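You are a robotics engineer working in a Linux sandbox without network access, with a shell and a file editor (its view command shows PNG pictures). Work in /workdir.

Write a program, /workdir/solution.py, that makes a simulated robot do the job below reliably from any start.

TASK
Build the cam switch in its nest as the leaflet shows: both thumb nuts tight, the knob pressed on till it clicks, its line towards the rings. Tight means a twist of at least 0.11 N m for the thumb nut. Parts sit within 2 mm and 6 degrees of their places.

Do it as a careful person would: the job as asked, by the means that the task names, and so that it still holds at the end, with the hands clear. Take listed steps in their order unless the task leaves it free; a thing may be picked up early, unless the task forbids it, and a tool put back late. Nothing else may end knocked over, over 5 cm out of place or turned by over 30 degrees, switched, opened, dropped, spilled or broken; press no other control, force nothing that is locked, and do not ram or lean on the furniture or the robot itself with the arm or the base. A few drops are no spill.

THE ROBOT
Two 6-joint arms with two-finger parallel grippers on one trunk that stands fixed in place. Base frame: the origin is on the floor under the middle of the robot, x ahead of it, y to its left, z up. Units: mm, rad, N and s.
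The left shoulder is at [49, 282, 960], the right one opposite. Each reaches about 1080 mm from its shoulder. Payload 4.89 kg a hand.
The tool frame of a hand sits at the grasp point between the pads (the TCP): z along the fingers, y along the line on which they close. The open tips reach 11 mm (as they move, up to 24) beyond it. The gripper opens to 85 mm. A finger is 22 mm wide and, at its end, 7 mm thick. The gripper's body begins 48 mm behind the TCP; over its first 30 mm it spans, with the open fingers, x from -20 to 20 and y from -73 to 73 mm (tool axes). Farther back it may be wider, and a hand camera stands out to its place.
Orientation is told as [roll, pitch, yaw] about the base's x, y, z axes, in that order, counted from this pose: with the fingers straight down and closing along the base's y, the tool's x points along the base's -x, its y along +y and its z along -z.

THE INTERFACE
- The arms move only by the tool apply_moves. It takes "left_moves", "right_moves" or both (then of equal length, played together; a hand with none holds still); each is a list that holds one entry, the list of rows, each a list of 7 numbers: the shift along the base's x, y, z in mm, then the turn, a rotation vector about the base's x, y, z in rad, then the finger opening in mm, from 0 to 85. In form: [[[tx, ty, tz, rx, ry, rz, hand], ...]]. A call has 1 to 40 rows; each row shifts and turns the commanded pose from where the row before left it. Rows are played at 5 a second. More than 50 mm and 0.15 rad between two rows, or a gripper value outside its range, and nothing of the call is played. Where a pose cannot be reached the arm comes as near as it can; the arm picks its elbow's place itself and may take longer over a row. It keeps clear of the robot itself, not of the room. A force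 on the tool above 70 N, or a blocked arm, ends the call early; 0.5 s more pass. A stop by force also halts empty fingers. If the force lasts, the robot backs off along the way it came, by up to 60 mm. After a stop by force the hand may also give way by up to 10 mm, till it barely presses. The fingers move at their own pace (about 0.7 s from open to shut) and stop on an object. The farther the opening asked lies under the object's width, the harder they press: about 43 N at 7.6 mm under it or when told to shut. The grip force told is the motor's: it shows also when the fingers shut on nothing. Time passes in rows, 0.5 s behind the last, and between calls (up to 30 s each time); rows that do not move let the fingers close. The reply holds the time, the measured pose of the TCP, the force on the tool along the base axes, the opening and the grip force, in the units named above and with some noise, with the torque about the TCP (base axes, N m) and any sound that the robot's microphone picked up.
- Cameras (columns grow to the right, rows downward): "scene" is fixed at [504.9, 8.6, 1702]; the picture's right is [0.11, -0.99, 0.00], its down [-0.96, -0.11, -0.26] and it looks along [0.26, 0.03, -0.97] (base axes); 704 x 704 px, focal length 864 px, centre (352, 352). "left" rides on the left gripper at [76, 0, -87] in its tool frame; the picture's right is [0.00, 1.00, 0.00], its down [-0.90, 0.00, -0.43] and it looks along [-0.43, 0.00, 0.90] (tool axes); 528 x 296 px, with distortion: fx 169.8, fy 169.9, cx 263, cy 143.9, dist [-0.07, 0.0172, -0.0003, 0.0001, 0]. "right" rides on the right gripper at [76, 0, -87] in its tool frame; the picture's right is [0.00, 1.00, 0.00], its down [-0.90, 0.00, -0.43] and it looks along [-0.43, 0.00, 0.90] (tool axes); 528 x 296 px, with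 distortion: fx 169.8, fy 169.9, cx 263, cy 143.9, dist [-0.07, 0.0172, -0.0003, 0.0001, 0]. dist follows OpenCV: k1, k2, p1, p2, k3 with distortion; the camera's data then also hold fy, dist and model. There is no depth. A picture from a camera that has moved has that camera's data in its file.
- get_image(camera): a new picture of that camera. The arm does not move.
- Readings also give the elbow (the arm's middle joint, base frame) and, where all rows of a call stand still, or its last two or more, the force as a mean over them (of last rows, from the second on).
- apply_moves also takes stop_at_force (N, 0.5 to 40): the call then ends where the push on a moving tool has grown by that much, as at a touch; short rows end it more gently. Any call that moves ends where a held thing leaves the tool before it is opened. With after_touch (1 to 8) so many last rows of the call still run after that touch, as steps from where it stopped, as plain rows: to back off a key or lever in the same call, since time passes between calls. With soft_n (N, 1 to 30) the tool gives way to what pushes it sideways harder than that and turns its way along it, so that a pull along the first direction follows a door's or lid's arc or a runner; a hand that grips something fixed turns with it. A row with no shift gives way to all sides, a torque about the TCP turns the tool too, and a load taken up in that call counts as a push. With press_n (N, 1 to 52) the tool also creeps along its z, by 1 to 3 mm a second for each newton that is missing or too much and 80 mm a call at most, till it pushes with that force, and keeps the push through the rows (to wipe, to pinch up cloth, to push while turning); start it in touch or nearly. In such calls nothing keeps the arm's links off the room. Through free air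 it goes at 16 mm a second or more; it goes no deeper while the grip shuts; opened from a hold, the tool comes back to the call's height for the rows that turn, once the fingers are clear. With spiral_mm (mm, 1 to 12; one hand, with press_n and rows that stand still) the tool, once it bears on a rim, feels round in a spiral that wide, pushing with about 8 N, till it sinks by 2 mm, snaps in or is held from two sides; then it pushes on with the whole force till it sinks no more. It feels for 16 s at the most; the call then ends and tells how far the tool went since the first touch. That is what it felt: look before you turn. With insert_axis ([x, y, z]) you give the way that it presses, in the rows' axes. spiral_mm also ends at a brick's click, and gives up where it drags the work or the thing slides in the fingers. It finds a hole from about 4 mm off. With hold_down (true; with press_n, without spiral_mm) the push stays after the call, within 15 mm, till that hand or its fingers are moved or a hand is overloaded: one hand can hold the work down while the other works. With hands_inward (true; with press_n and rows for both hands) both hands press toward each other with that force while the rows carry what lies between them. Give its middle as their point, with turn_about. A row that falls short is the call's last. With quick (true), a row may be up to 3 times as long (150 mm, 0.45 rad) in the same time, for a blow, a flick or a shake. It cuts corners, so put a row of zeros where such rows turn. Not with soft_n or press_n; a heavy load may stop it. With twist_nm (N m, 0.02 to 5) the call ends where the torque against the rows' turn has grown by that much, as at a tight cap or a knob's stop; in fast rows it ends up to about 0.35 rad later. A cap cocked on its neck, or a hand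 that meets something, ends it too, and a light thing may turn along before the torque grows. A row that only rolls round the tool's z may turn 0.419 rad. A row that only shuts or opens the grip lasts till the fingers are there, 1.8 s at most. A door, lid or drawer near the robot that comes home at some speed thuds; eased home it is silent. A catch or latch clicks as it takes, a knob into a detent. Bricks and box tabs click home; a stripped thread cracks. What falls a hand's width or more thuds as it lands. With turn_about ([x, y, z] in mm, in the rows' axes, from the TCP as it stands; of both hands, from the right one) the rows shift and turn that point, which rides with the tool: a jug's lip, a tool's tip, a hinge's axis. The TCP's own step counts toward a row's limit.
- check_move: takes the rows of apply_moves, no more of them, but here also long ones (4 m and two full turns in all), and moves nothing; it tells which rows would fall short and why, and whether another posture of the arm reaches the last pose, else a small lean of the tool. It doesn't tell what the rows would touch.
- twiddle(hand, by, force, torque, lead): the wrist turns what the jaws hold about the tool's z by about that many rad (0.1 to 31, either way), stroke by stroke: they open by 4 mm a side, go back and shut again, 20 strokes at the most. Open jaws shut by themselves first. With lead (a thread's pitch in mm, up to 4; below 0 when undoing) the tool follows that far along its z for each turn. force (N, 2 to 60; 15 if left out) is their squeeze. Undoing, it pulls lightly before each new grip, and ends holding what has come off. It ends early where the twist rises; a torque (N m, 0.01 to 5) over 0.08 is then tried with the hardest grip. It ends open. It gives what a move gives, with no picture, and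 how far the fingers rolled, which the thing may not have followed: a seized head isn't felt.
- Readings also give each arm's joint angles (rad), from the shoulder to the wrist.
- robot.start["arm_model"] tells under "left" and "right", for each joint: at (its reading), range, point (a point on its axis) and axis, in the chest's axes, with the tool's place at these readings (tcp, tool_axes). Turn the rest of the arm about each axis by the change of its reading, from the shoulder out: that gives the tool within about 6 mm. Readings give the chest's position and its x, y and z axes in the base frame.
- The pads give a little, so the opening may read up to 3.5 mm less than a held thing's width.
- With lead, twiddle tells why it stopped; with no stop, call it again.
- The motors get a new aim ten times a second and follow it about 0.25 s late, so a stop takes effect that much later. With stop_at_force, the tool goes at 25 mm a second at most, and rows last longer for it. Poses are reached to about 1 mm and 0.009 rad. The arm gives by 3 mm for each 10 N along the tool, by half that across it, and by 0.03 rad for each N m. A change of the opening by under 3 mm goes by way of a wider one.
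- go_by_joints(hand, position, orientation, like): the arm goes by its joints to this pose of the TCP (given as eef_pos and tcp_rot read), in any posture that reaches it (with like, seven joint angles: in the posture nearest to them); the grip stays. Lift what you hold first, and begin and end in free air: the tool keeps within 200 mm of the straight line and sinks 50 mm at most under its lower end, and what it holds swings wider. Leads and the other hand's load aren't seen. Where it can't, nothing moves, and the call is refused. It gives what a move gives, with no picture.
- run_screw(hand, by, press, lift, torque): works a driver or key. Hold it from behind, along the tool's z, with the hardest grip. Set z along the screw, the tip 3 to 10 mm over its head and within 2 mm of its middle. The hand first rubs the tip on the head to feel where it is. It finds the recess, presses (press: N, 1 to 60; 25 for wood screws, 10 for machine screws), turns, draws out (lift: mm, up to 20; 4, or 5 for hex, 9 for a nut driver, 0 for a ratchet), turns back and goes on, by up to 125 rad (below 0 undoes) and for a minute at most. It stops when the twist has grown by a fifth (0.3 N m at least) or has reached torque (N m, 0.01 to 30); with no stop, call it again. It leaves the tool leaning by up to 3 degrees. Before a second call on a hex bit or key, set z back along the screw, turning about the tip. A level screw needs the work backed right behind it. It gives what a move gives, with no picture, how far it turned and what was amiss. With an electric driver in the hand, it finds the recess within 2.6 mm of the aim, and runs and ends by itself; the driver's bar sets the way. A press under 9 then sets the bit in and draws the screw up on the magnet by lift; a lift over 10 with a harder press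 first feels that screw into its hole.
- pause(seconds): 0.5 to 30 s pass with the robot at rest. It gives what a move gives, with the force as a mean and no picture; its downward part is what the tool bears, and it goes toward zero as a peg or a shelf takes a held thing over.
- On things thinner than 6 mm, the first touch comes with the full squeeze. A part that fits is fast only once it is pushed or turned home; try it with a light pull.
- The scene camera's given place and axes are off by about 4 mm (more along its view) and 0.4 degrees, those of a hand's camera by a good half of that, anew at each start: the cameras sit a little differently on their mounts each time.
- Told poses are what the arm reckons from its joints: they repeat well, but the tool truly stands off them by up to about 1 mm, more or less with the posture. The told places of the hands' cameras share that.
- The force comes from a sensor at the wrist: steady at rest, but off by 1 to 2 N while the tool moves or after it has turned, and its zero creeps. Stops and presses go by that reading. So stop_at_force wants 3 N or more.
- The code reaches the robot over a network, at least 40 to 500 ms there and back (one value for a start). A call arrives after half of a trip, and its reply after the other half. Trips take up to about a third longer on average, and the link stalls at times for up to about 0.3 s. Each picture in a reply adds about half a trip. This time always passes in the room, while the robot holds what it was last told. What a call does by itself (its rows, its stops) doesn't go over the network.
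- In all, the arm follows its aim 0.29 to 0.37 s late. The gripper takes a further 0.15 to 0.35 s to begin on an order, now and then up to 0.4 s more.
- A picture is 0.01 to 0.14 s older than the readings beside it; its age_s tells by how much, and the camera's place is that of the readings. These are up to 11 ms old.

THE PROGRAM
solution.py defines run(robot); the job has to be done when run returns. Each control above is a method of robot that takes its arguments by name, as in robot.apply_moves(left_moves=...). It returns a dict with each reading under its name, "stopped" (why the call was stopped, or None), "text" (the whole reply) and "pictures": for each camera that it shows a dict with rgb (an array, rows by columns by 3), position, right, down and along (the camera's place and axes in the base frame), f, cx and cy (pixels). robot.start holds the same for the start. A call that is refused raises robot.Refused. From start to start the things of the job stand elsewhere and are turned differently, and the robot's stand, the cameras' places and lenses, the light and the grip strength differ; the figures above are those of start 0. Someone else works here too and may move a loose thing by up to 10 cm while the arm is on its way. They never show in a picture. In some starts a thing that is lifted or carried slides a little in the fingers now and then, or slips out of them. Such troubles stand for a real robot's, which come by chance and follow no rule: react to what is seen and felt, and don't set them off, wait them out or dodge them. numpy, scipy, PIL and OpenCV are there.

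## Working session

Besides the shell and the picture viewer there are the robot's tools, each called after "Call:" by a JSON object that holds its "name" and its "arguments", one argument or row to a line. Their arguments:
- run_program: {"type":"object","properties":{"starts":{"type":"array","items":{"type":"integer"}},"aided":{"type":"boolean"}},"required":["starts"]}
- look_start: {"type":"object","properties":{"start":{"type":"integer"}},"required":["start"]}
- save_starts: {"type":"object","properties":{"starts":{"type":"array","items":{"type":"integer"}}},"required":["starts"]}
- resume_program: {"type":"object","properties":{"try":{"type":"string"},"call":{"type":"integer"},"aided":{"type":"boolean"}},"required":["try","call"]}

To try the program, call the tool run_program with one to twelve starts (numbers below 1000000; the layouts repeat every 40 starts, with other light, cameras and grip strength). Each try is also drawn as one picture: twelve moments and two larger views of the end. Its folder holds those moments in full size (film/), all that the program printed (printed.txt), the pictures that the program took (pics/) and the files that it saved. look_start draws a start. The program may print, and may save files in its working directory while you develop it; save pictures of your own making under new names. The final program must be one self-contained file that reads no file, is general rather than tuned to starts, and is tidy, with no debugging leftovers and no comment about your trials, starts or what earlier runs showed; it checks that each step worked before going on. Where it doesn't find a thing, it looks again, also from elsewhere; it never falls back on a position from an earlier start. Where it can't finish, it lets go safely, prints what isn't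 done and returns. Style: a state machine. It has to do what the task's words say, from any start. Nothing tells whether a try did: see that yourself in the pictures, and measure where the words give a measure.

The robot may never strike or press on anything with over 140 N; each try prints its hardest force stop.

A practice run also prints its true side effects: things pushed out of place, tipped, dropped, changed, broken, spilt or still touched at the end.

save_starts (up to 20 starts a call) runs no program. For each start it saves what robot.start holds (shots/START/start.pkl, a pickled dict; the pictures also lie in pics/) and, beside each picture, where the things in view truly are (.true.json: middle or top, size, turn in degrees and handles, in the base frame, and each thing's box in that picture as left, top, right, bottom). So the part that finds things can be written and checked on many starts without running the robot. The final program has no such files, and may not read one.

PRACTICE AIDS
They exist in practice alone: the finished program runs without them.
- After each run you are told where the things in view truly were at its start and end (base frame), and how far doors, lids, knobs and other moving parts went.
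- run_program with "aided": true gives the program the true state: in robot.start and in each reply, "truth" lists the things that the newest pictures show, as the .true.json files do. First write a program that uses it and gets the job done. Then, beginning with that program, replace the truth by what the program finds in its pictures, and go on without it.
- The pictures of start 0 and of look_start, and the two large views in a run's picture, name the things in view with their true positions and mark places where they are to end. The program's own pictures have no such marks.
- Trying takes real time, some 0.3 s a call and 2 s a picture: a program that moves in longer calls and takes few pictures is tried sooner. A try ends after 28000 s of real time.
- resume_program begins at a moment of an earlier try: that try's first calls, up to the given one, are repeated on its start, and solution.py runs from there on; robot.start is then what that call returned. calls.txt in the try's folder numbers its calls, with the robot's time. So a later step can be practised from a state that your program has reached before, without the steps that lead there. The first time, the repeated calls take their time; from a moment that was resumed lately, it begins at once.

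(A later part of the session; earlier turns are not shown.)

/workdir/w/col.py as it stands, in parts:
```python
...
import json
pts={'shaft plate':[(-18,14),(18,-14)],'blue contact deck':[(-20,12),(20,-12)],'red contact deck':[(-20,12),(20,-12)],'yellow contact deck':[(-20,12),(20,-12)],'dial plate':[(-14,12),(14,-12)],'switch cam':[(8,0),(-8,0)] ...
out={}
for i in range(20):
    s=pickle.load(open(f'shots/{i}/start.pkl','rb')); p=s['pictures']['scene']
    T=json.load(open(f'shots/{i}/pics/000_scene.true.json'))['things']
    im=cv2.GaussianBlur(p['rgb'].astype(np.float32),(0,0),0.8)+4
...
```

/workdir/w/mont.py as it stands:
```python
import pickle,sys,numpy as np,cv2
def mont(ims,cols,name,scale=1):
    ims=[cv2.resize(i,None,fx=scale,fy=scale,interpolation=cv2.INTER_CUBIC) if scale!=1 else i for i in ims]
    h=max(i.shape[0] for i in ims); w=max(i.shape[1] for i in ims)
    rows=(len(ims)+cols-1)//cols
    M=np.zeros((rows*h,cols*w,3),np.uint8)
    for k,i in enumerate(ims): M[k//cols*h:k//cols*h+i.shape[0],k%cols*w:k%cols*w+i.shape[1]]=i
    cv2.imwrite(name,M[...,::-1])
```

```bash
cd /workdir && mkdir -p src && cat > src/a_geom.py <<'EOF'
"""Builds the cam switch in its nest, in the order of the leaflet.

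The scene camera finds the things roughly. The hand nearer to the nest (the
builder) calibrates its camera on the nest, measures each part from close by and
fits it. Parts beyond its reach are first brought nearer. Units: mm, rad, N.
"""
from dataclasses import dataclass, replace
from itertools import product

import cv2
import numpy as np
from scipy.optimize import least_squares
from scipy.spatial.transform import Rotation

PI = np.pi
BENCH_Z = 730.0


# ---------------------------------------------------------------- geometry

def frame(x=0.0, y=0.0, z=0.0, yaw=0.0, pitch=0.0, roll=0.0):
    cy, sy, cp, sp = np.cos(yaw), np.sin(yaw), np.cos(pitch), np.sin(pitch)
    cr, sr = np.cos(roll), np.sin(roll)
    return np.array([[cy * cp, cy * sp * sr - sy * cr, cy * sp * cr + sy * sr, x],
                     [sy * cp, sy * sp * sr + cy * cr, sy * sp * cr - cy * sr, y],
                     [-sp, cp * sr, cp * cr, z],
                     [0.0, 0.0, 0.0, 1.0]])


def inverse(T):
    return np.linalg.inv(T)


def apply(T, points):
    return np.asarray(points, float) @ T[:3, :3].T + T[:3, 3]


def yaw_of(T):
    return np.arctan2(T[1, 0], T[0, 0])


def wrap(angle, period=2 * PI):
    return (angle + period / 2) % period - period / 2


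def length(v):
    return np.linalg.norm(v, axis=-1)


def unit(v):
    return v / np.maximum(length(v), 1e-9)[..., None]


def ring(radius, z, x=0.0, y=0.0, lobes=0.0):
    """Points round a level circle, anticlockwise; with lobes, a cam's outline."""
    a = np.linspace(0, 2 * PI, 4 * int(max(3, 0.9 * radius)), endpoint=False)
    r = radius + lobes * np.cos(4 * a)
    return np.c_[x + r * np.cos(a), y + r * np.sin(a), np.full(len(a), z)]


def block(half_x, half_y, low, high):
    return np.array(list(product((-half_x, half_x), (-half_y, half_y), (low, high))), float)


def drum(radius, low, high, **shape):
    return np.r_[ring(radius, low, **shape), ring(radius, high, **shape)]


def curve_edge(points):
    """An edge is a set of rows: a point and the direction of the edge there."""
    return np.c_[points, unit(np.roll(points, -1, 0) - np.roll(points, 1, 0))]


def line_edge(start, end, spacing=2.0):
    start, end = np.array(start, float), np.array(end, float)
    count = max(3, int(length(end - start) / spacing))
    along = np.linspace(0, 1, count + 2)[1:-1, None]
    return np.c_[start + along * (end - start), np.tile(unit(end - start), (count, 1))]


def box_edge(half_x, half_y, z):
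    corners = [(half_x, -half_y, z), (half_x, half_y, z), (-half_x, half_y, z), (-half_x, -half_y, z)]
    return np.vstack([line_edge(corners[i - 1], corners[i]) for i in range(4)])


EOF
cat > src/b_parts.py <<'EOF'
# ------------------------------------------------------------------- parts

@dataclass(frozen=True, eq=False)
class Kind:
    """A sort of thing, in its own frame: the origin is the middle of its foot."""
    name: str
    colour: str
    solids: tuple            # convex point sets that make up its outline
    outline: np.ndarray      # outer edges, seen from above
    marks: np.ndarray        # edges within the top face
    period: float            # it looks the same after this turn
    grips: tuple = ()        # (hand's yaw against the part, width between the pads)
    grip_z: float = 0.0      # finger tips over its foot

    @property
    def points(self):
        return np.vstack(self.solids)

    @property
    def edges(self):
        return np.r_[self.outline, self.marks]

    @property
    def height(self):
        return self.points[:, 2].max()

    @property
    def radius(self):
        return length(self.points[:, :2]).max()


RODS = ((20.0, 16.0), (-20.0, -16.0))
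ROD_TOP, SHAFT_TOP = 68.7, 72.0
NEST_TOP, NEST_FLOOR = 12.0, 8.0
PLATE_GRIPS = ((0.0, 48.0), (PI / 2, 56.0))
NO_EDGES = np.zeros((0, 6))


def holes(middle_radius, z):
    return np.vstack([curve_edge(ring(middle_radius, z))] + [curve_edge(ring(2.8, z, *rod)) for rod in RODS])


def deck(colour):
    return Kind(colour + " deck", colour, (block(28, 24, 0, 13),), box_edge(28, 24, 13), holes(14.2, 13),
                PI, PLATE_GRIPS, 2.0)


NEST = Kind("nest", "grey", (block(48, 36, 0, NEST_TOP),), box_edge(48, 36, NEST_TOP), NO_EDGES, PI)
PLATE = Kind("shaft plate", "dark", (block(28, 24, 0, 12),), box_edge(28, 24, 12), NO_EDGES, PI, PLATE_GRIPS, 5.5)
BLUE, YELLOW, RED = deck("blue"), deck("yellow"), deck("red")
DIAL = Kind("dial plate", "light", (block(28, 24, 0, 9),), box_edge(28, 24, 9), holes(5.0, 9), PI, PLATE_GRIPS, 1.5)
CAM = Kind("cam", "light", (drum(12, 0, 10, lobes=1),), curve_edge(ring(12, 10, lobes=1)), box_edge(3.3, 3.3, 10),
           PI / 2, ((PI / 4, 22.0), (-PI / 4, 22.0)), 2.0)
NUT = Kind("thumb nut", "brass", (drum(7.4, 0, 15),), curve_edge(ring(7.4, 14.5)), NO_EDGES,
           PI / 12, tuple((i * PI / 12, 14.7) for i in range(12)), 5.0)
KNOB = Kind("knob", "dark", (drum(13, 0, 13), block(6, 16, 13, 27)), curve_edge(ring(13, 13)), box_edge(1.2, 14.5, 27),
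            PI, ((PI / 2, 12.0),), 17.0)
LEAFLET_HALF, LEAFLET_BACK, LEAFLET_TOP = 210.0, 134.0, 265.0
LEAFLET_FACE = np.array([(0, LEAFLET_HALF, 0), (0, -LEAFLET_HALF, 0),
                         (LEAFLET_BACK, -LEAFLET_HALF, LEAFLET_TOP), (LEAFLET_BACK, LEAFLET_HALF, LEAFLET_TOP)])
ORDER = (PLATE, BLUE, CAM, YELLOW, CAM, RED, CAM, DIAL, NUT, NUT, KNOB)


@dataclass(eq=False)
class Thing:
    kind: Kind
    pose: np.ndarray
    score: float = 1.0

    @property
    def xy(self):
        return self.pose[:2, 3]


EOF
cat > src/c_vision.py <<'EOF'
# ------------------------------------------------------------------ vision

def ramp(value, low, high):
    return np.clip((value - low) / (high - low), 0, 1).astype(np.float32)


def blur(image, sigma):
    return cv2.GaussianBlur(image, (0, 0), sigma)


class View:
    """A picture with its camera; mount corrects the camera's told pose."""

    def __init__(self, picture, mount=np.eye(4)):
        self.rgb = np.asarray(picture["rgb"], np.float32)
        self.told = np.eye(4)
        self.told[:3] = np.c_[picture["right"], picture["down"], picture["along"], picture["position"]]
        self.told[:3, :3] = Rotation.from_matrix(self.told[:3, :3]).as_matrix()
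        self.pose = self.told @ mount
        self.focal = np.array([picture["f"], picture.get("fy", picture["f"])])
        self.centre = np.array([picture["cx"], picture["cy"]]) - 0.5
        self.dist = picture.get("dist", (0, 0, 0, 0, 0))

    def pixels(self, q):
        """Pixels of points given in the camera's frame."""
        depth = np.maximum(q[..., 2], 1.0)
        x, y = q[..., 0] / depth, q[..., 1] / depth
        k1, k2, p1, p2, k3 = self.dist
        r = np.minimum(x * x + y * y, 9.0)
        s = 1 + r * (k1 + r * (k2 + r * k3))
        bent = np.stack([x * s + 2 * p1 * x * y + p2 * (r + 2 * x * x),
                         y * s + 2 * p2 * x * y + p1 * (r + 2 * y * y)], -1)
        return np.clip(bent * self.focal + self.centre, -1e4, 1e4)

    def project(self, points):
        return self.pixels(apply(inverse(self.pose), points))

    def inside(self, uv, margin=0.0):
        size = np.array(self.rgb.shape[1::-1])
        return np.all((uv >= margin) & (uv <= size - 1 - margin), -1)

    def sample(self, uv, image=None):
        return cv2.remap(self.rgb if image is None else image, uv.astype(np.float32), None,
                         cv2.INTER_CUBIC, borderMode=cv2.BORDER_REPLICATE)

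    def bench_tint(self):
        """The green bench's red and blue against its green, as logarithms."""
        log = np.log(self.rgb[::3, ::3] + 4)
        tint = log[..., ::2] - log[..., 1:2]
        green = (tint[..., 0] < -0.08) & (tint[..., 1] < -0.03) & (tint.sum(-1) < -0.2)
        return np.median(tint[green], 0) if green.sum() > 50 else np.array([-0.19, -0.17])


def match_edges(view, edges, to_camera, reach):
    """Looks up to reach pixels to both sides of each edge point for the sharpest step."""
    uv = view.pixels(apply(to_camera, edges[:, :3]))
    along = unit(view.pixels(apply(to_camera, edges[:, :3] + 0.3 * edges[:, 3:])) - uv)
    normal = along[:, ::-1] * [1, -1]
    offsets = np.arange(-reach - 0.75, reach + 0.76, 0.25)
    line = uv[:, None] + offsets[None, :, None] * normal[:, None]
    profile = sum(view.sample(line + side * along[:, None]) for side in (-0.8, 0.0, 0.8)) / 3
    step = length(profile[:, 4:] - profile[:, :-4]) / np.sqrt(profile.mean((1, 2)) + 10)[:, None]
    offsets = offsets[3:-3]
    before, here, after = step[:, :-2], step[:, 1:-1], step[:, 2:]
    peaks = here * ((here >= before) & (here > after))
    at = np.arange(len(uv)), np.argmax(peaks * np.exp(-0.5 * (offsets / reach) ** 2), 1)
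    bend = np.minimum(before[at] - 2 * here[at] + after[at], -1e-6)
    shift = offsets[at[1]] + 0.125 * np.clip((before[at] - after[at]) / bend, -1, 1)
    weight = ramp(peaks[at], 0.4, 1.2) * view.inside(uv, reach + 2)
    return uv + shift[:, None] * normal, normal, weight


def fit_edges(views, edges, to_cameras, spread, reaches=(5, 3, 2, 1.5)):
    """Finds the numbers x, within about spread, for which to_cameras(x) lays edges on the pictures.

    Also gives, for each picture and edge point, whether the picture bears it out.
    """
    spread = np.asarray(spread, float)
    x = np.zeros(len(spread))

    def misses(x):
        return np.array([((view.pixels(apply(T, edges[:, :3])) - found) * normal).sum(1)
                         for view, T, (found, normal, _) in zip(views, to_cameras(x), matches)])

    for reach in reaches:
        matches = [match_edges(view, edges, T, reach) for view, T in zip(views, to_cameras(x))]
        weight = np.array([match[2] for match in matches])
        scale = 0.2 * reach

        def residuals(x):
            miss = misses(x)
            soft = np.sign(miss) * scale * np.sqrt(np.log1p((miss / scale) ** 2))
            return np.r_[(weight * soft).ravel(), 0.4 * x / spread]

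        x = least_squares(residuals, x, x_scale=spread, max_nfev=12).x
    return x, (np.abs(misses(x)) < 0.8) & (weight > 0.2)


class Chart:
    """A picture redrawn from above, one pixel a millimetre, with a mask for each colour."""
    LEVEL = 10.0

    def __init__(self, view, middle, half, bench_z, lowest_row=np.inf):
        self.view, self.bench_z = view, bench_z
        self.corner = np.round(np.asarray(middle, float) - half)
        x, y = np.meshgrid(*(corner + np.arange(2 * half) for corner in self.corner))
        uv = view.project(np.stack([x, y, np.full(x.shape, bench_z + self.LEVEL)], -1))
        seen = view.inside(uv) & (uv[..., 1] < lowest_row)
        log = np.log(np.maximum(view.sample(uv, blur(view.rgb, 0.7)), 0) + 4)
        red, blue = np.moveaxis(log[..., ::2] - log[..., 1:2] - view.bench_tint(), -1, 0)
        bench = ramp(np.hypot(red, blue), 0.15, 0.08) * seen
        small = [cv2.resize(a, None, fx=0.25, fy=0.25, interpolation=cv2.INTER_AREA)
                 for a in (log[..., 1] * (bench > 0.9), np.float32(bench > 0.9))]
        level = (blur(small[0], 8) + 0.01 * small[0].sum() / (small[1].sum() + 1)) / (blur(small[1], 8) + 0.01)
        bright = log[..., 1] - cv2.resize(level, x.shape[::-1])
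        masks = {"blue": ramp(blue - red, 0.2, 0.4), "red": ramp(red + np.minimum(blue, 0), 0.4, 0.6),
                 "yellow": ramp(-blue, 0.1, 0.3)}
        grey = (1 - bench) * (1 - np.maximum.reduce(list(masks.values())))
        masks.update(bench=bench, grey=grey, light=grey * ramp(bright, -0.1, 0.15),
                     dark=np.maximum(grey * ramp(bright, 0.15, -0.05), ramp(bright, -0.9, -1.2) * (grey + bench)),
                     brass=np.maximum(ramp(-blue, 0.06, 0.18), 0.7 * grey * ramp(bright, 0.2, 0.4)))
        self.masks = {name: np.float32(mask * seen) for name, mask in masks.items()}
        self.bright = np.float32(bright)
        self.free = np.uint8(seen)

    def spots(self, points):
        """Where points of the room show in the chart."""
        eye = self.view.pose[:3, 3]
        rays = points - eye
        reach = (eye[2] - self.bench_z - self.LEVEL) / np.maximum(-rays[:, 2:], 5.0)
        return eye[:2] + reach * rays[:, :2] - self.corner

    def paint(self, image, points, value, origin=(0, 0)):
        hull = cv2.convexHull(np.int32(np.round(8 * (self.spots(points) - origin))))
        cv2.fillConvexPoly(image, hull, value, shift=3)

    def cover(self, solids, pose):
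        """Takes what a known thing hides out of the search."""
        for solid in solids:
            self.paint(self.free, apply(pose, solid), 0)

    def bench_outline(self):
        solid = cv2.morphologyEx(np.uint8(blur(self.masks["bench"], 2) > 0.8), cv2.MORPH_OPEN, np.ones((9, 9)))
        contours = cv2.findContours(solid, cv2.RETR_EXTERNAL, cv2.CHAIN_APPROX_SIMPLE)[0]
        if not contours:
            return None
        return np.float32(cv2.convexHull(max(contours, key=cv2.contourArea))[:, 0] + self.corner)

    def keep_within(self, outline):
        within = cv2.fillConvexPoly(np.zeros_like(self.free), np.int32(outline - self.corner), 1)
        self.free &= cv2.dilate(within, np.ones((5, 5)))

    def find_leaflet(self):
        """The leaflet's lower edge: a long border with paper behind it and bench before it."""
        paper, bench = (cv2.resize(self.masks[name], None, fx=0.25, fy=0.25, interpolation=cv2.INTER_AREA)
                        for name in ("light", "bench"))
        x, y = 4.0 * np.mgrid[-64:65, -64:65][::-1]
        best, pose = 1.0, None
        for yaw in np.radians(np.arange(-50, 51, 2)):
            back, side = x * np.cos(yaw) + y * np.sin(yaw), np.abs(y * np.cos(yaw) - x * np.sin(yaw))
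            sheet, front, ends = (np.float32(m) / m.sum() for m in (
                (back > 0) & (back < 24) & (side < LEAFLET_HALF), (back < 0) & (back > -24) & (side < LEAFLET_HALF),
                (back > 0) & (back < 24) & (side > LEAFLET_HALF + 8) & (side < LEAFLET_HALF + 40)))
            score = cv2.filter2D(paper, -1, sheet - 0.2 * ends, borderType=cv2.BORDER_CONSTANT) \
                + cv2.filter2D(bench, -1, front - sheet, borderType=cv2.BORDER_CONSTANT)
            _, top, _, at = cv2.minMaxLoc(score)
            if top > best:
                best, pose = top, frame(*(self.corner + 4 * np.array(at) + 1.5), self.bench_z, yaw)
        return pose

    def find(self, kind, count=1, least=0.45):
        """The best matches for upright things of one kind; each is then taken out of the search."""
        found = []
        size = 0.45 * np.sqrt(cv2.contourArea(cv2.convexHull(np.float32(kind.points[:, :2]))))
        for _ in range(count):
            mask = self.masks[kind.colour] * self.free
            inner, outer = (cv2.blur(mask, (2 * int(k * size) + 1,) * 2) for k in (0.9, 1.9))
            blobs = inner - outer
            matches = []
            for _ in range(6):
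                _, top, _, at = cv2.minMaxLoc(blobs)
                if top < 0.15:
                    break
                cv2.circle(blobs, at, int(2 * size), 0, -1)
                matches.append(self.match(kind, mask, np.array(at)))
            best = max(matches, key=lambda thing: thing.score, default=None)
            if best is None or best.score < least:
                break
            self.cover([solid * [1.08, 1.08, 1] for solid in kind.solids], best.pose)
            found.append(best)
        return found

    def match(self, kind, mask, at):
        """Turns and shifts the kind's silhouette till it fills with its colour, with none around it."""
        half, slack = int(kind.radius + 0.7 * kind.height + 8), int(4 + 0.25 * kind.radius)
        side = 2 * (half + slack) + 1
        patch, bright = (cv2.getRectSubPix(a, (side, side), tuple(map(float, at))) for a in (mask, self.bright))
        best = Thing(kind, None, -np.inf)
        for yaw in np.arange(0, kind.period - 0.01, PI / 24):
            pose = frame(*(self.corner + at), self.bench_z, yaw)
            body = np.zeros((2 * half + 1,) * 2, np.float32)
            for solid in kind.solids:
                self.paint(body, apply(pose, solid), 1.0, at - half)
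            around = cv2.dilate(body, cv2.getStructuringElement(cv2.MORPH_ELLIPSE, (11, 11))) - body
            score = cv2.matchTemplate(patch, body / body.sum() - around / around.sum(), cv2.TM_CCORR)
            if kind is KNOB:
                line, bar = np.zeros_like(body), np.zeros_like(body)
                self.paint(line, apply(pose, kind.marks[:, :3]), 1.0, at - half)
                self.paint(bar, apply(pose, kind.marks[:, :3] * [4, 1, 1]), 1.0, at - half)
                contrast = cv2.matchTemplate(bright, line / line.sum() - bar / bar.sum(), cv2.TM_CCORR)
                score += 0.4 * np.tanh(2 * contrast) - 0.1
            _, top, _, shift = cv2.minMaxLoc(score)
            if top > best.score:
                best = Thing(kind, frame(*(self.corner + at + shift - slack), self.bench_z, yaw), top)
        return best


EOF
cat > w/t_scene.py <<'EOF'
import sys,pickle,json,time; sys.path.insert(0,'w')
from mont import mont
exec(''.join(open(f'src/{f}.py').read() for f in ['a_geom','b_parts','c_vision']))
names={'shaft plate':PLATE,'blue contact deck':BLUE,'red contact deck':RED,'yellow contact deck':YELLOW,'dial plate':DIAL,'switch cam':CAM,'thumb nut':NUT,'bar knob':KNOB}
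ims=[]
for i in range(20):
    s=pickle.load(open(f'shots/{i}/start.pkl','rb')); v=View(s['pictures']['scene'])
    T=json.load(open(f'shots/{i}/pics/000_scene.true.json'))['things']
    t0=time.time()
    c=Chart(v,(800,50),560,730.)
    out=c.bench_outline(); c.keep_within(out)
    lf=c.find_leaflet(); c.cover([LEAFLET_FACE*[1,1.03,1]],lf)
    F=[]
    for k,n in [(NEST,1),(BLUE,1),(YELLOW,1),(RED,1),(DIAL,1),(PLATE,1),(KNOB,1),(CAM,3),(NUT,2)]:
        F+=c.find(k,n)
    ex=[]
    for k in (NEST,BLUE,YELLOW,RED,DIAL,PLATE,KNOB,CAM,NUT):
        fr=c.free.copy(); ex+=[(f.kind.name,round(f.score,2),f.xy.tolist()) for f in c.find(k,1,0.4)]; c.free=fr
    n=F[0]
    msg=f'{i} nest {n.xy} {np.degrees(yaw_of(n.pose)):.0f} {n.score:.2f} dL {length(n.xy-[60,420]):.0f} dR {length(n.xy-[60,-420]):.0f} leaf {lf[:2,3]} {np.degrees(yaw_of(lf)):.0f}'
    far=0;near=999;sc={}
    for t in T:
        if t['name']=='leaflet':
            a=np.radians(t['yaw']+90); msg+=f" (true {np.round(np.array(t['centre'][:2])-96.5*np.array([np.cos(a),np.sin(a)]))} {t['yaw']+90})"
        if t['name'] not in names: continue
        k=names[t['name']]; p=np.array(t['centre'][:2])
        far=max(far,min(length(p-[60,420]),length(p-[60,-420])))
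        q=apply(inverse(lf),t['centre'])
        if abs(q[1])<230: near=min(near,-q[0])
        f=min([f for f in F if f.kind is k],key=lambda f:length(f.xy-p),default=None)
        if f is None or length(f.xy-p)>22: msg+=f' MISS {k.name}'; continue
        e=np.degrees(wrap(yaw_of(f.pose)-np.radians(t['yaw']),k.period))
        sc[k.name[:3]]=min(sc.get(k.name[:3],9),round(f.score,2))
        if abs(e)>10: msg+=f' YAW {k.name} {e:.0f}'
    print(msg,f'far {far:.0f} near {near:.0f}',list(sc.values()),ex,f'{time.time()-t0:.1f}s')
EOF
python3 w/t_scene.py
```

```text
0 nest [816.  44.] 90 0.94 dL 844 dR 887 leaf [969.5 147.5] 6 far 963 near 96 [0.88, 0.86, 0.87, 0.82, 0.9, 0.91, 0.93, 0.91] [('nest', 0.44, [657.0, 367.0]), ('shaft plate', 0.61, [643.0, 294.0]), ('knob', 0.5, [734.0, 399.0])] 2.0s
1 nest [767. -11.] 90 0.91 dL 828 dR 817 leaf [941.5  47.5] 0 far 882 near 78 [0.79, 0.84, 0.86, 0.75, 0.85, 0.9, 0.91, 0.84] [('nest', 0.56, [846.0, -282.0]), ('blue deck', 0.57, [620.0, 435.0]), ('dial plate', 0.44, [899.0, 478.0]), ('shaft plate', 0.6, [706.0, 258.0]), ('knob', 0.44, [615.0, 347.0]), ('cam', 0.63, [1306.0, -166.0]), ('thumb nut', 0.45, [1304.0, -169.0])] 2.5s
2 nest [825. -61.] 90 0.94 dL 904 dR 845 leaf [1009.5 -112.5] 10 far 938 near 75 [0.86, 0.82, 0.85, 0.8, 0.9, 0.9, 0.9, 0.79] [('blue deck', 0.49, [640.0, 174.0]), ('dial plate', 0.44, [647.0, 255.0]), ('shaft plate', 0.57, [641.0, 134.0])] 1.7s
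3 nest [779.  99.] 90 0.90 dL 787 dR 887 leaf [941.5  31.5] 12 YAW cam 10 far 870 near 77 [0.88, 0.8, 0.84, 0.82, 0.88, 0.88, 0.92, 0.9] [('nest', 0.57, [772.0, -166.0]), ('shaft plate', 0.63, [723.0, 534.0]), ('knob', 0.44, [704.0, 522.0]), ('cam', 0.66, [1241.0, 325.0])] 2.1s
4 nest [723.  98.] 90 0.89 dL 737 dR 841 leaf [909.5 171.5] -12 far 794 near 135 [0.91, 0.77, 0.87, 0.72, 0.84, 0.93, 0.63, 0.9] [('nest', 0.54, [630.0, -162.0]), ('shaft plate', 0.65, [546.0, 457.0]), ('knob', 0.55, [711.0, -179.0]), ('cam', 0.54, [607.0, -184.0])] 2.0s
5 nest [870.  90.] 90 0.95 dL 875 dR 957 leaf [1029.5   35.5] -2 far 981 near 61 [0.83, 0.86, 0.87, 0.82, 0.84, 0.91, 0.92, 0.83] [('nest', 0.52, [801.0, 559.0]), ('shaft plate', 0.59, [780.0, 437.0]), ('knob', 0.47, [791.0, 429.0])] 1.8s
6 nest [819. -11.] 90 0.91 dL 873 dR 862 leaf [1009.5  -56.5] -4 far 973 near 56 [0.84, 0.77, 0.85, 0.81, 0.81, 0.92, 0.65, 0.79] [('blue deck', 0.49, [1015.0, 616.0]), ('shaft plate', 0.55, [631.0, 412.0]), ('knob', 0.57, [708.0, 524.0])] 1.7s
7 nest [772.  45.] 90 0.96 dL 805 dR 850 leaf [945.5 111.5] 14 YAW cam -36 (true [942. 106.] 15.0) far 858 near 91 [0.85, 0.87, 0.51, 0.79, 0.9, 0.9, 0.92, 0.94] [('nest', 0.53, [662.0, -207.0]), ('shaft plate', 0.5, [850.0, 467.0]), ('knob', 0.51, [650.0, -163.0]), ('cam', 0.5, [673.0, -173.0]), ('thumb nut', 0.43, [676.0, -169.0])] 2.2s
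8 nest [873.  46.] 90 0.95 dL 895 dR 937 leaf [977.5 147.5] -2 (true [975. 145.] -3.0) far 895 near 71 [0.85, 0.86, 0.8, 0.81, 0.91, 0.89, 0.93, 0.94] [('nest', 0.58, [850.0, -222.0]), ('shaft plate', 0.56, [737.0, 475.0]), ('knob', 0.44, [837.0, -247.0]), ('cam', 0.41, [1361.0, -44.0])] 2.1s
9 nest [775. -52.] 90 0.91 dL 857 dR 804 leaf [965.5 -44.5] 4 YAW yellow deck -87 far 885 near 88 [0.85, 0.84, 0.88, 0.69, 0.87, 0.9, 0.9, 0.76] [('nest', 0.44, [606.0, 363.0]), ('blue deck', 0.64, [970.0, 591.0]), ('yellow deck', 0.45, [868.0, 622.0]), ('shaft plate', 0.64, [603.0, 250.0]), ('thumb nut', 0.48, [692.0, -91.0])] 2.3s
10 nest [816.  -6.] 90 0.91 dL 868 dR 862 leaf [981.5 115.5] -10 YAW cam 11 far 950 near 57 [0.87, 0.76, 0.85, 0.84, 0.84, 0.89, 0.9, 0.76] [('nest', 0.45, [791.0, 417.0]), ('blue deck', 0.46, [1007.0, 616.0]), ('dial plate', 0.43, [1340.0, -81.0]), ('shaft plate', 0.69, [689.0, 543.0]), ('knob', 0.48, [763.0, 380.0]), ('cam', 0.57, [1124.0, -114.0]), ('thumb nut', 0.51, [1123.0, -115.0])] 2.3s
11 nest [867.  89.] 90 0.96 dL 872 dR 954 leaf [1053.5   59.5] 14 far 949 near 142 [0.84, 0.74, 0.87, 0.84, 0.85, 0.91, 0.92, 0.91] [] 1.1s
12 nest [819.  -8.] 90 0.91 dL 871 dR 864 leaf [993.5 -20.5] 16 YAW cam -19 far 890 near 71 [0.82, 0.85, 0.83, 0.78, 0.89, 0.9, 0.91, 0.72] [('shaft plate', 0.61, [697.0, 339.0]), ('knob', 0.55, [611.0, 201.0]), ('cam', 0.51, [638.0, -129.0])] 2.1s
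13 nest [870.  98.] 90 0.88 dL 872 dR 961 leaf [1057.5   59.5] -6 far 985 near 74 [0.86, 0.83, 0.83, 0.83, 0.8, 0.88, 0.92, 0.83] [('blue deck', 0.52, [703.0, 359.0]), ('shaft plate', 0.41, [689.0, 304.0]), ('knob', 0.51, [708.0, 304.0])] 1.8s
14 nest [710.  95.] 90 0.94 dL 727 dR 829 leaf [869.5  59.5] 10 far 783 near 90 [0.83, 0.77, 0.82, 0.79, 0.86, 0.84, 0.92, 0.85] [('nest', 0.52, [618.0, 335.0]), ('shaft plate', 0.58, [618.0, 317.0]), ('knob', 0.52, [600.0, 308.0])] 1.9s
15 nest [808. 136.] 90 0.96 dL 800 dR 932 leaf [953.5 215.5] -2 far 903 near 31 [0.88, 0.86, 0.85, 0.87, 0.88, 0.89, 0.92, 0.88] [('cam', 0.67, [1317.0, 564.0]), ('thumb nut', 0.45, [1314.0, 563.0])] 2.1s
16 nest [769. -10.] 90 0.90 dL 829 dR 819 leaf [909.5  15.5] 0 MISS shaft plate MISS red deck (true [910.  12.] 1.0) far 800 near 100 [0.84, 0.87, 0.75, 0.89, 0.93, 0.87] [('nest', 0.56, [765.0, 214.0]), ('blue deck', 0.47, [870.0, 375.0]), ('shaft plate', 0.51, [749.0, 196.0]), ('knob', 0.5, [867.0, 289.0])] 2.2s
17 nest [761.  84.] 90 0.96 dL 777 dR 863 leaf [913.5  35.5] -4 (true [925.  41.] -3.0) far 858 near 41 [0.81, 0.8, 0.86, 0.56, 0.83, 0.87, 0.89, 0.79] [('nest', 0.46, [1010.0, 539.0]), ('blue deck', 0.41, [1077.0, 588.0]), ('shaft plate', 0.58, [753.0, 453.0]), ('knob', 0.48, [799.0, 318.0])] 2.0s
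18 nest [767.  38.] 90 0.95 dL 804 dR 842 leaf [933.5  91.5] -6 far 892 near 40 [0.86, 0.85, 0.88, 0.79, 0.86, 0.91, 0.86, 0.83] [('nest', 0.52, [716.0, 425.0]), ('blue deck', 0.49, [778.0, 460.0]), ('shaft plate', 0.58, [711.0, 309.0]), ('cam', 0.74, [1316.0, 315.0]), ('thumb nut', 0.59, [810.0, 415.0])] 2.2s
19 nest [874.  -8.] 90 0.95 dL 920 dR 912 leaf [1069.5   15.5] -8 far 935 near 99 [0.87, 0.8, 0.81, 0.7, 0.87, 0.89, 0.9, 0.83] [] 1.0s
```

```bash
cd /workdir && cat > w/lib.py <<'EOF'
import sys,pickle,json,time,glob; sys.path.insert(0,'w')
from mont import mont
exec(''.join(open(f).read() for f in sorted(glob.glob('src/*.py'))))
names={'shaft plate':PLATE,'blue contact deck':BLUE,'red contact deck':RED,'yellow contact deck':YELLOW,'dial plate':DIAL,'switch cam':CAM,'thumb nut':NUT,'bar knob':KNOB}
np.set_printoptions(suppress=True,precision=2,linewidth=200)
def hit(v,uv,z):
    r=least_squares(lambda p:v.project(np.r_[p,z])-uv,v.pose[:2,3]+v.pose[:2,2]*30); return r.x
def overlay(v,sets,scale=4,box=None):
    uvs=[v.project(s) for s in sets]
    if box is None:
        a=np.vstack(uvs); c=(a.min(0)+a.max(0))/2; h=(a.max(0)-a.min(0)).max()/2+10; box=(c[0]-h,c[1]-h,2*h); scale=380/(2*h)
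    M=np.array([[scale,0,-box[0]*scale],[0,scale,-box[1]*scale]])
    im=cv2.warpAffine(np.uint8(v.rgb),M,(int(box[2]*scale),)*2,flags=cv2.INTER_CUBIC)
    for k,uv in enumerate(uvs):
        for p in (uv-box[:2])*scale: cv2.circle(im,tuple(np.int32(p*8)),10,[(255,0,255),(0,255,255),(255,255,0)][k%3],-1,cv2.LINE_AA,3)
    return im
EOF
python3 - <<'EOF'
exec(open('w/lib.py').read())
for i,nest,uvs in [(2,(820,-60),[(530,197),(524,394),(88,368)]),(19,(870,-10),[(414,128),(490,252)]),(13,(870,90),[(651,311),(498,438)]),(17,(770,90),[(652,405),(451,482)])]:
    v=View(pickle.load(open(f'shots/{i}/start.pkl','rb'))['pictures']['scene'])
    print(i,hit(v,uvs[0],0)-nest,hit(v,uvs[1],730)-nest)
# leaflet corners in start 3, 17
for i,uvs in [(3,[(342,255),(626,291),(683,97),(357,59)]),(17,[(194,218),(443,256),(480,67),(184,28)])]:
    v=View(pickle.load(open(f'shots/{i}/start.pkl','rb'))['pictures']['scene'])
    f=lambda p:(v.project(apply(frame(p[0],p[1],730,p[2]),[(0,210,0),(0,-210,0),(p[3],-210,p[4]),(p[3],210,p[4])]))-uvs).ravel()
    r=least_squares(f,[940,30,0,134,265]); print(r.x,r.fun)
L=pickle.load(open('runs/002_start0/log.pkl','rb'))[1:]
ims=[]
for k,kind,p in [(8,KNOB,(649,35,730,np.radians(121))),(9,KNOB,(649,35,730,np.radians(121))),(6,NUT,(795,120,730,0)),(7,NUT,(795,120,730,0))]:
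    v=View(L[k]['pic']); c=Chart(v,p[:2],100,730.); t=c.find(kind)[0]
    x,s=fit_edges([v],kind.edges,lambda x:[inverse(v.pose)@t.pose@frame(x[0],x[1],0,x[2])],[5,5,.3]); T=t.pose@frame(x[0],x[1],0,x[2])
    print(t.score,x,s.mean(),T[:2,3],np.degrees(yaw_of(T)))
    ims.append(overlay(v,[apply(T,kind.edges[:,:3]),apply(T,kind.points)]))
L=pickle.load(open('runs/005_start0/log.pkl','rb'))
for k in (11,8):
    im=L[k]['pic']['rgb'][0:127,280:407]; ims.append(cv2.resize(np.uint8(255*(im/255.)**.5),None,fx=3,fy=3,interpolation=cv2.INTER_CUBIC))
for k in (9,6):
    im=L[k]['pic']['rgb'][135:198,234:297]; ims.append(cv2.resize(np.uint8(255*(im/255.)**.7),None,fx=6,fy=6,interpolation=cv2.INTER_CUBIC))
mont(ims,4,'w/a.png')
EOF
```

```text
2 [ 213.09 -885.28] [-216.82 -300.98]
19 [ 212.74 -885.14] [-218.9  -298.07]
13 [ 202.53 -877.45] [-222.3  -294.42]
17 [ 190.34 -896.09] [-228.46 -305.26]
[947.17  31.02   0.2  146.56 266.53] [ 0.77  0.19 -1.34 -0.12  0.15 -0.16  0.36  0.23]
[921.59  34.33  -0.05 152.7  257.92] [ 0.79  0.29 -0.09 -0.07 -0.55  0.25 -0.03 -0.35]
0.8637927174568176 [0.43 1.92 0.02] 0.7051282051282052 [646.12  35.41] 121.21027978566235
0.9437464475631714 [0.07 0.27 0.02] 0.8461538461538461 [646.74  35.92] 121.11693077019164
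0.9220213890075684 [0.28 0.53 0.02] 1.0 [795.28 120.53] 1.2334932031878112
0.9309800267219543 [-0.95  0.05  0.02] 0.7083333333333334 [793.05 120.05] 1.1161332786990805
```

View /workdir/w/a.png

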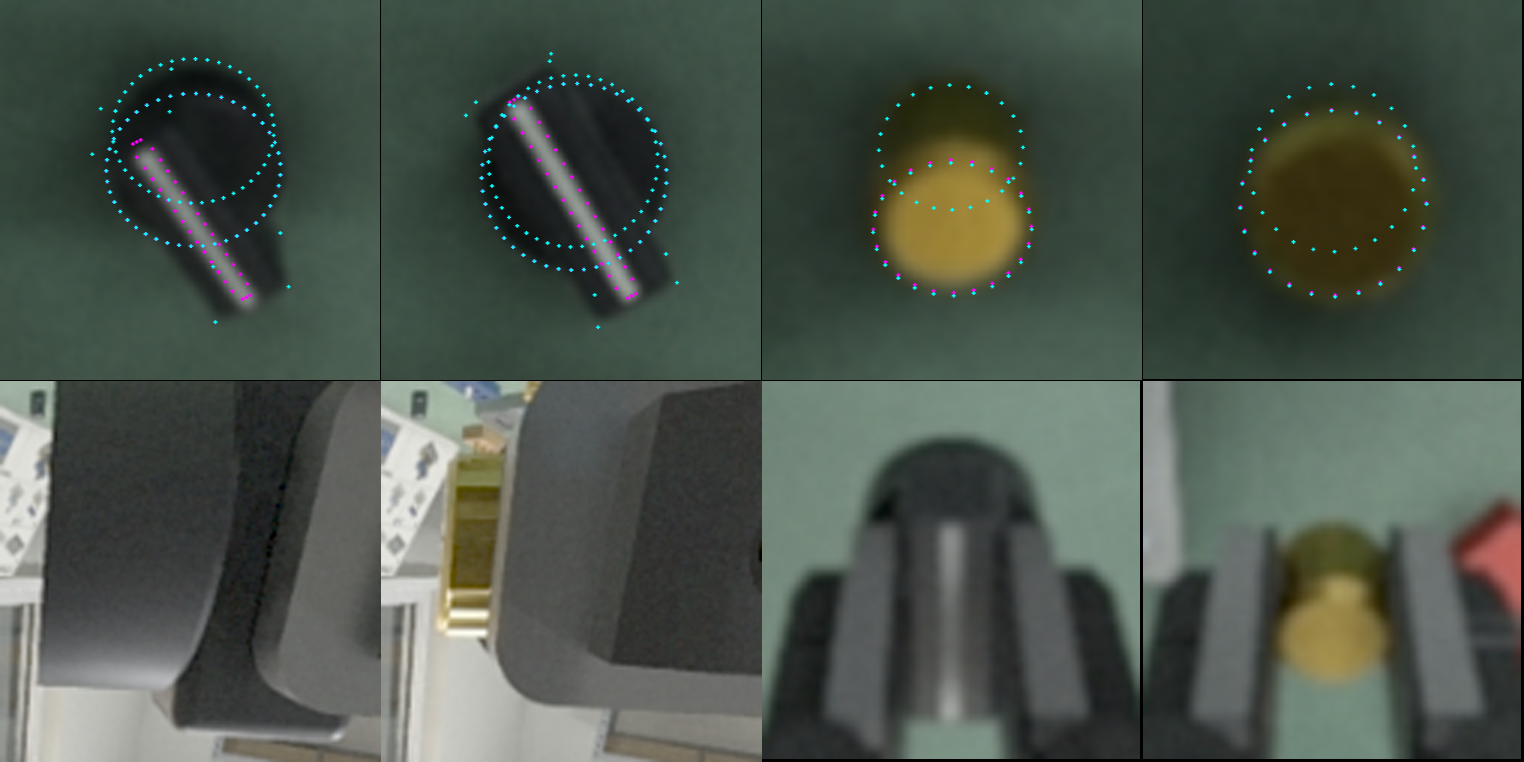

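```bash
cd /workdir && python3 - <<'EOF'
s=open('src/a_geom.py').read()
s=s.replace("from itertools import product","from enum import Enum, auto\nfrom functools import cached_property\nfrom itertools import product")
s=s.replace("from scipy.spatial.transform","from scipy.spatial import ConvexHull\nfrom scipy.spatial.transform")
s=s.replace('''def wrap(''','''def numbers_of(T):
    """The six numbers from which frame() makes T."""
    return np.r_[T[:3, 3], yaw_of(T), -np.arcsin(np.clip(T[2, 0], -1, 1)), np.arctan2(T[2, 1], T[2, 2])]


def wrap(''')
open('src/a_geom.py','w').write(s)
s=open('src/b_parts.py').read()
s=s.replace("    @property\n    def points","    @cached_property\n    def points").replace("    @property\n    def edges","    @cached_property\n    def edges").replace("    @property\n    def height","    @cached_property\n    def height").replace("    @property\n    def radius","    @cached_property\n    def radius")
s=s.replace('''over its foot

''','''over its foot
    spikes: tuple = ()       # tips of what stands out thinly

''')
s=s.replace('''        return length(self.points[:, :2]).max()
''','''        return length(self.points[:, :2]).max()

    @cached_property
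    def faces(self):
        points = np.r_[self.points, np.reshape(self.spikes, (-1, 3))]
        return np.unique(ConvexHull(points).equations.round(4), axis=0)
''')
s=s.replace("NO_EDGES, PI, PLATE_GRIPS, 5.5)","NO_EDGES, PI, PLATE_GRIPS, 5.5,\n             tuple(np.vstack([ring(4, SHAFT_TOP, *rod) for rod in RODS])))")
s=s.replace("210.0, 134.0, 265.0","210.0, 150.0, 262.0")
s=s.replace("ORDER =",'LEAFLET = Kind("leaflet", "light", (np.r_[LEAFLET_FACE, LEAFLET_FACE[:2] + [193, 0, 0]],), NO_EDGES, NO_EDGES, 2 * PI)\nORDER =')
s=s.replace("(drum(13, 0, 13), block(6, 16, 13, 27)), curve_edge(ring(13, 13)), box_edge(1.2, 14.5, 27)","(drum(13, 0, 12), block(6, 16, 12, 27)), KNOB_RIM[np.abs(KNOB_RIM[:, 0]) > 8],\n            box_edge(1.2, 14.0, 27)").replace("KNOB = Kind","KNOB_RIM = curve_edge(ring(13, 12))\nKNOB = Kind")
s=s.replace('''        return self.pose[:2, 3]
''','''        return self.pose[:2, 3]

    def distance(self, points):
        """How far each point lies outside the thing's convex hull, at least."""
        faces = self.kind.faces
        return (apply(inverse(self.pose), points) @ faces[:, :3].T + faces[:, 3]).max(-1)
''')
open('src/b_parts.py','w').write(s)
s=open('src/c_vision.py').read()
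s=s.replace("""    step = length(profile[:, 4:] - profile[:, :-4]) /""","""    profile += 1.5 * (profile - profile.mean(-1, keepdims=True))      # colour counts more than shade
    step = length(profile[:, 4:] - profile[:, :-4]) /""")
open('src/c_vision.py','w').write(s)
EOF
cat > src/d_arm.py <<'EOF'
# -------------------------------------------------------------------- arms
# A hand's frame sits at the TCP, with z up the hand, y along the closing line and the camera
# towards -x. A stance is the six numbers of that frame, its yaw not wrapped.

def stance(x, y, z, yaw=0.0, pitch=0.0, roll=0.0):
    return np.array([x, y, z, yaw, pitch, roll], float)


def at_height(place, z):
    return np.r_[place[:2], z, place[3:]]


def tip_reach(opening):
    """How far the finger tips stand beyond the TCP."""
    return np.sqrt(57.5 ** 2 - (opening / 2 - 5.5) ** 2) - 33.0


def finger_points(opening):
    tip, inner = -tip_reach(opening), opening / 2
    levels = ((11, 0, 0), (11, 3.5, 0), (11, 7, 0), (8, 13, 8), (11, 7, 20), (10, 18, 24), (14, 26, 40), (20, 0, 40))
    return np.array([(x * half, side * (inner + out), tip + up)
                     for half, out, up in levels for x in np.linspace(-1, 1, 7) for side in (-1, 1)])


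HAND_BALLS = np.array([(0, 45, 45, 28), (0, -45, 45, 28), (0, 50, 70, 28), (0, -50, 70, 28), (0, 0, 85, 42),
                       (0, 0, 130, 45), (0, 0, 185, 48), (0, 0, 242, 62), (50, 0, 140, 30),
                       (-82, 0, 100, 28), (-55, 0, 125, 25)], float)


class Arm:
    def __init__(self, robot, side):
        self.robot, self.side = robot, side
        self.reading = robot.start
        self.opening = 85.0
        self.mount = np.eye(4)
        self.camera_samples = []
        self.stance = numbers_of(self.pose)
        self.aim, self.agreed = self.stance.copy(), 1
        model = robot.start["arm_model"][side]
        point, axis = np.array(model["point"]), np.array(model["axis"])
        self.base = point[0] + robot.start["chest position"]
        self.span = sum(length(np.cross(point[b] - point[a], axis[1])) for a, b in ((1, 3), (3, 4)))
        self.sidestep = (point[5] - point[0]) @ axis[1]
        self.wrist = abs((point[6] - point[5]) @ axis[5])
        self.tool = abs((model["tcp"] - point[5]) @ axis[6])
        self.rest = stance(430, self.base[1] * 1.12, BENCH_Z + 250)

    def read(self, name):
        return np.array(self.reading[f"{self.side}_{name}"], float)

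    @property
    def pose(self):
        return frame(*self.read("eef_pos"), *self.read("tcp_rot")[::-1])

    @property
    def camera(self):
        """The calibrated camera in the hand's frame."""
        first = self.camera_samples[0]
        mean = np.median([numbers_of(inverse(first) @ T) for T in self.camera_samples], 0)
        return first @ frame(*mean) @ self.mount

    def heading(self, xy):
        """Direction of the arm's plane with the wrist over xy."""
        d = np.asarray(xy)[:2] - self.base[:2]
        return np.arctan2(d[1], d[0]) - np.arcsin(np.clip(self.sidestep / length(d), -1, 1))

    def unwound(self, place):
        """The same stance, its yaw counted from the wrist's middle."""
        heading = self.heading(place)
        return np.r_[place[:3], heading + wrap(place[3] - heading), place[4:]]

    def stretch(self, place):
        """The share of the arm's span that a stance takes; over 1 it is out of reach."""
        up = frame(*place)[:3, 2]
        top = place[:3] + self.tool * up
        heading = self.heading(top)
        across = np.array([-np.sin(heading), np.cos(heading), 0.0])
        wrist = top - self.wrist * unit(np.cross(across, up)) - self.sidestep * across
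        return length(wrist - self.base) / self.span if abs(place[3] - heading) < 2.8 else 2.0

    def look(self):
        view = View(self.robot.get_image(camera=self.side)["pictures"][self.side], self.mount)
        self.camera_samples.append(inverse(self.pose) @ view.told)
        return view

    def move(self, *places, opening=None, pace=40.0, rest=0, free=True, **options):
        """Goes through the stances and tells why it stopped early, or None."""
        if opening is not None:
            self.opening = float(np.clip(opening, 0, 85))
        path, last = [], self.stance
        for place in places or [last]:
            steps = int(np.ceil(max(1, length((place - last)[:3]) / pace, np.abs(place - last)[3:].sum() / 0.13)))
            path += list(np.linspace(last, place, steps + 1)[1:])
            last = place
        path += [last] * rest
        for first in range(0, len(path), 40):
            leg = [self.aim] + path[first:first + 40]
            rows = [[*(b - a)[:3], *Rotation.from_matrix(frame(*b)[:3, :3] @ frame(*a)[:3, :3].T).as_rotvec(),
                     self.opening] for a, b in zip(leg, leg[1:])]
            self.reading = self.robot.apply_moves(**{self.side + "_moves": [np.array(rows).tolist()]}, **options)
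            self.stance, self.aim = leg[-1].copy(), leg[-1].copy()
            stopped = self.reading["stopped"]
            if stopped and "on the row's line" in stopped and length((leg[-1] - leg[1])[:2]) < 0.01:
                self.stance[2] = self.aim[2] = self.pose[2, 3]
            elif stopped or "press_n" in options or "soft_n" in options:
                self.take_stock()
            elif free:
                self.agreed = min(self.agreed + 1, 5)
                self.aim += (self.measured() - self.aim) / self.agreed
            if stopped:
                return stopped
        return None

    def measured(self):
        return self.unwound(numbers_of(self.pose))

    def take_stock(self):
        """After a call that moved the arm by itself, the readings are all that is known of its aim."""
        self.stance, self.aim, self.agreed = self.measured(), self.measured(), 1

    def rise(self, z, **options):
        return self.move(at_height(self.stance, z), **options)

    def feel(self, z, force=5.0, pace=1.0):
        """Sinks to z, or till it meets something; tells whether it did."""
        return self.rise(z, pace=pace, free=False, stop_at_force=force) is not None

    def grip(self, opening):
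        self.opening = float(np.clip(opening, 0, 85))
        self.reading = self.robot.apply_moves(**{self.side + "_moves": [[[0.0] * 6 + [self.opening]]]})
        if self.reading["stopped"]:
            self.take_stock()

    def holds(self, width):
        return width - 4.0 < self.read("grip_width") < width + 2.5


EOF
cat > w/dev.py <<'EOF'

# ---- dev wrapper
import pickle as _pk, traceback as _tb
class _Rec:
    def __init__(s,robot): s._r=robot; s.start=robot.start; s.Refused=robot.Refused; s.log=[('start',{},robot.start)]; s.truth=robot.start.get('truth'); s.t=0
    def __getattr__(s,name):
        f=getattr(s._r,name)
        def g(**kw):
            r=f(**kw); s.log.append((name,kw,r))
            if r.get('truth'): s.truth=r['truth']
            s.t=r.get('time',s.t)
            extra={k:v for k,v in r.items() if not k.startswith(('left','right','chest')) and k not in('text','time','truth','pictures','taken','stopped')}
            if r.get('stopped') and 'as much as was asked' not in r['stopped']: extra['stopped']=r['stopped'][:160]
            if extra: print(f'  [{len(s.log)-1} {name} t={s.t}]',extra)
            return r
        return g
_run=run
def run(robot):
    global REC
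    np.set_printoptions(suppress=True,precision=2,linewidth=200)
    REC=_Rec(robot)
    try: _run(REC)
    except Exception: print('CRASH',_tb.format_exc())
    _pk.dump(REC.log,open('log.pkl','wb'))
EOF
cat > w/x_cal.py <<'EOF'
def run(robot):
    arms=[Arm(robot,s) for s in ('left','right')]
    for a in arms: a.move(a.rest)
    v=View(robot.get_image(camera='scene')['pictures']['scene'])
    c=Chart(v,(800,50),560,730.); c.keep_within(c.bench_outline()); lf=c.find_leaflet(); c.cover([LEAFLET_FACE],lf)
    nest=c.find(NEST)[0]
    a=min(arms,key=lambda a:length(a.base[:2]-nest.xy)); hd=a.heading(nest.xy)
    for yaw,back,side,z,pitch in [(0,20,0,850,-.15),(0,60,0,845,0),(0,120,0,845,0),(-.8,60,40,845,0),(-1.6,20,0,845,0),(-1.6,76,0,845,0),(-2.6,20,0,845,0),(-2.6,60,0,845,0),(0,100,0,930,-.3),(.8,60,-40,845,0),(1.6,20,0,845,0),(1.6,76,0,845,0),(2.6,20,0,845,0),(2.6,60,0,845,0)]:
        p=stance(*apply(frame(*nest.xy,0,hd+yaw),[76-back,side,z]),hd+yaw,pitch)
        if a.stretch(p)>0.997: print('skip',yaw,back,a.stretch(p)); continue
        a.move(p,rest=1); print(round(a.stretch(p),3),a.read('joint angles')[3],(a.measured()-p)*[1,1,1,1e3,1e3,1e3]); a.look()
    p=stance(*nest.xy,845,0); a.move(p,opening=10); a.rise(772); a.feel(750); print('floor',a.pose[2,3]-tip_reach(10)-8,a.read('ft_force'))
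    a.rise(845)
EOF
cat src/*.py w/x_cal.py w/dev.py > solution.py
```

```text
(no output)
```

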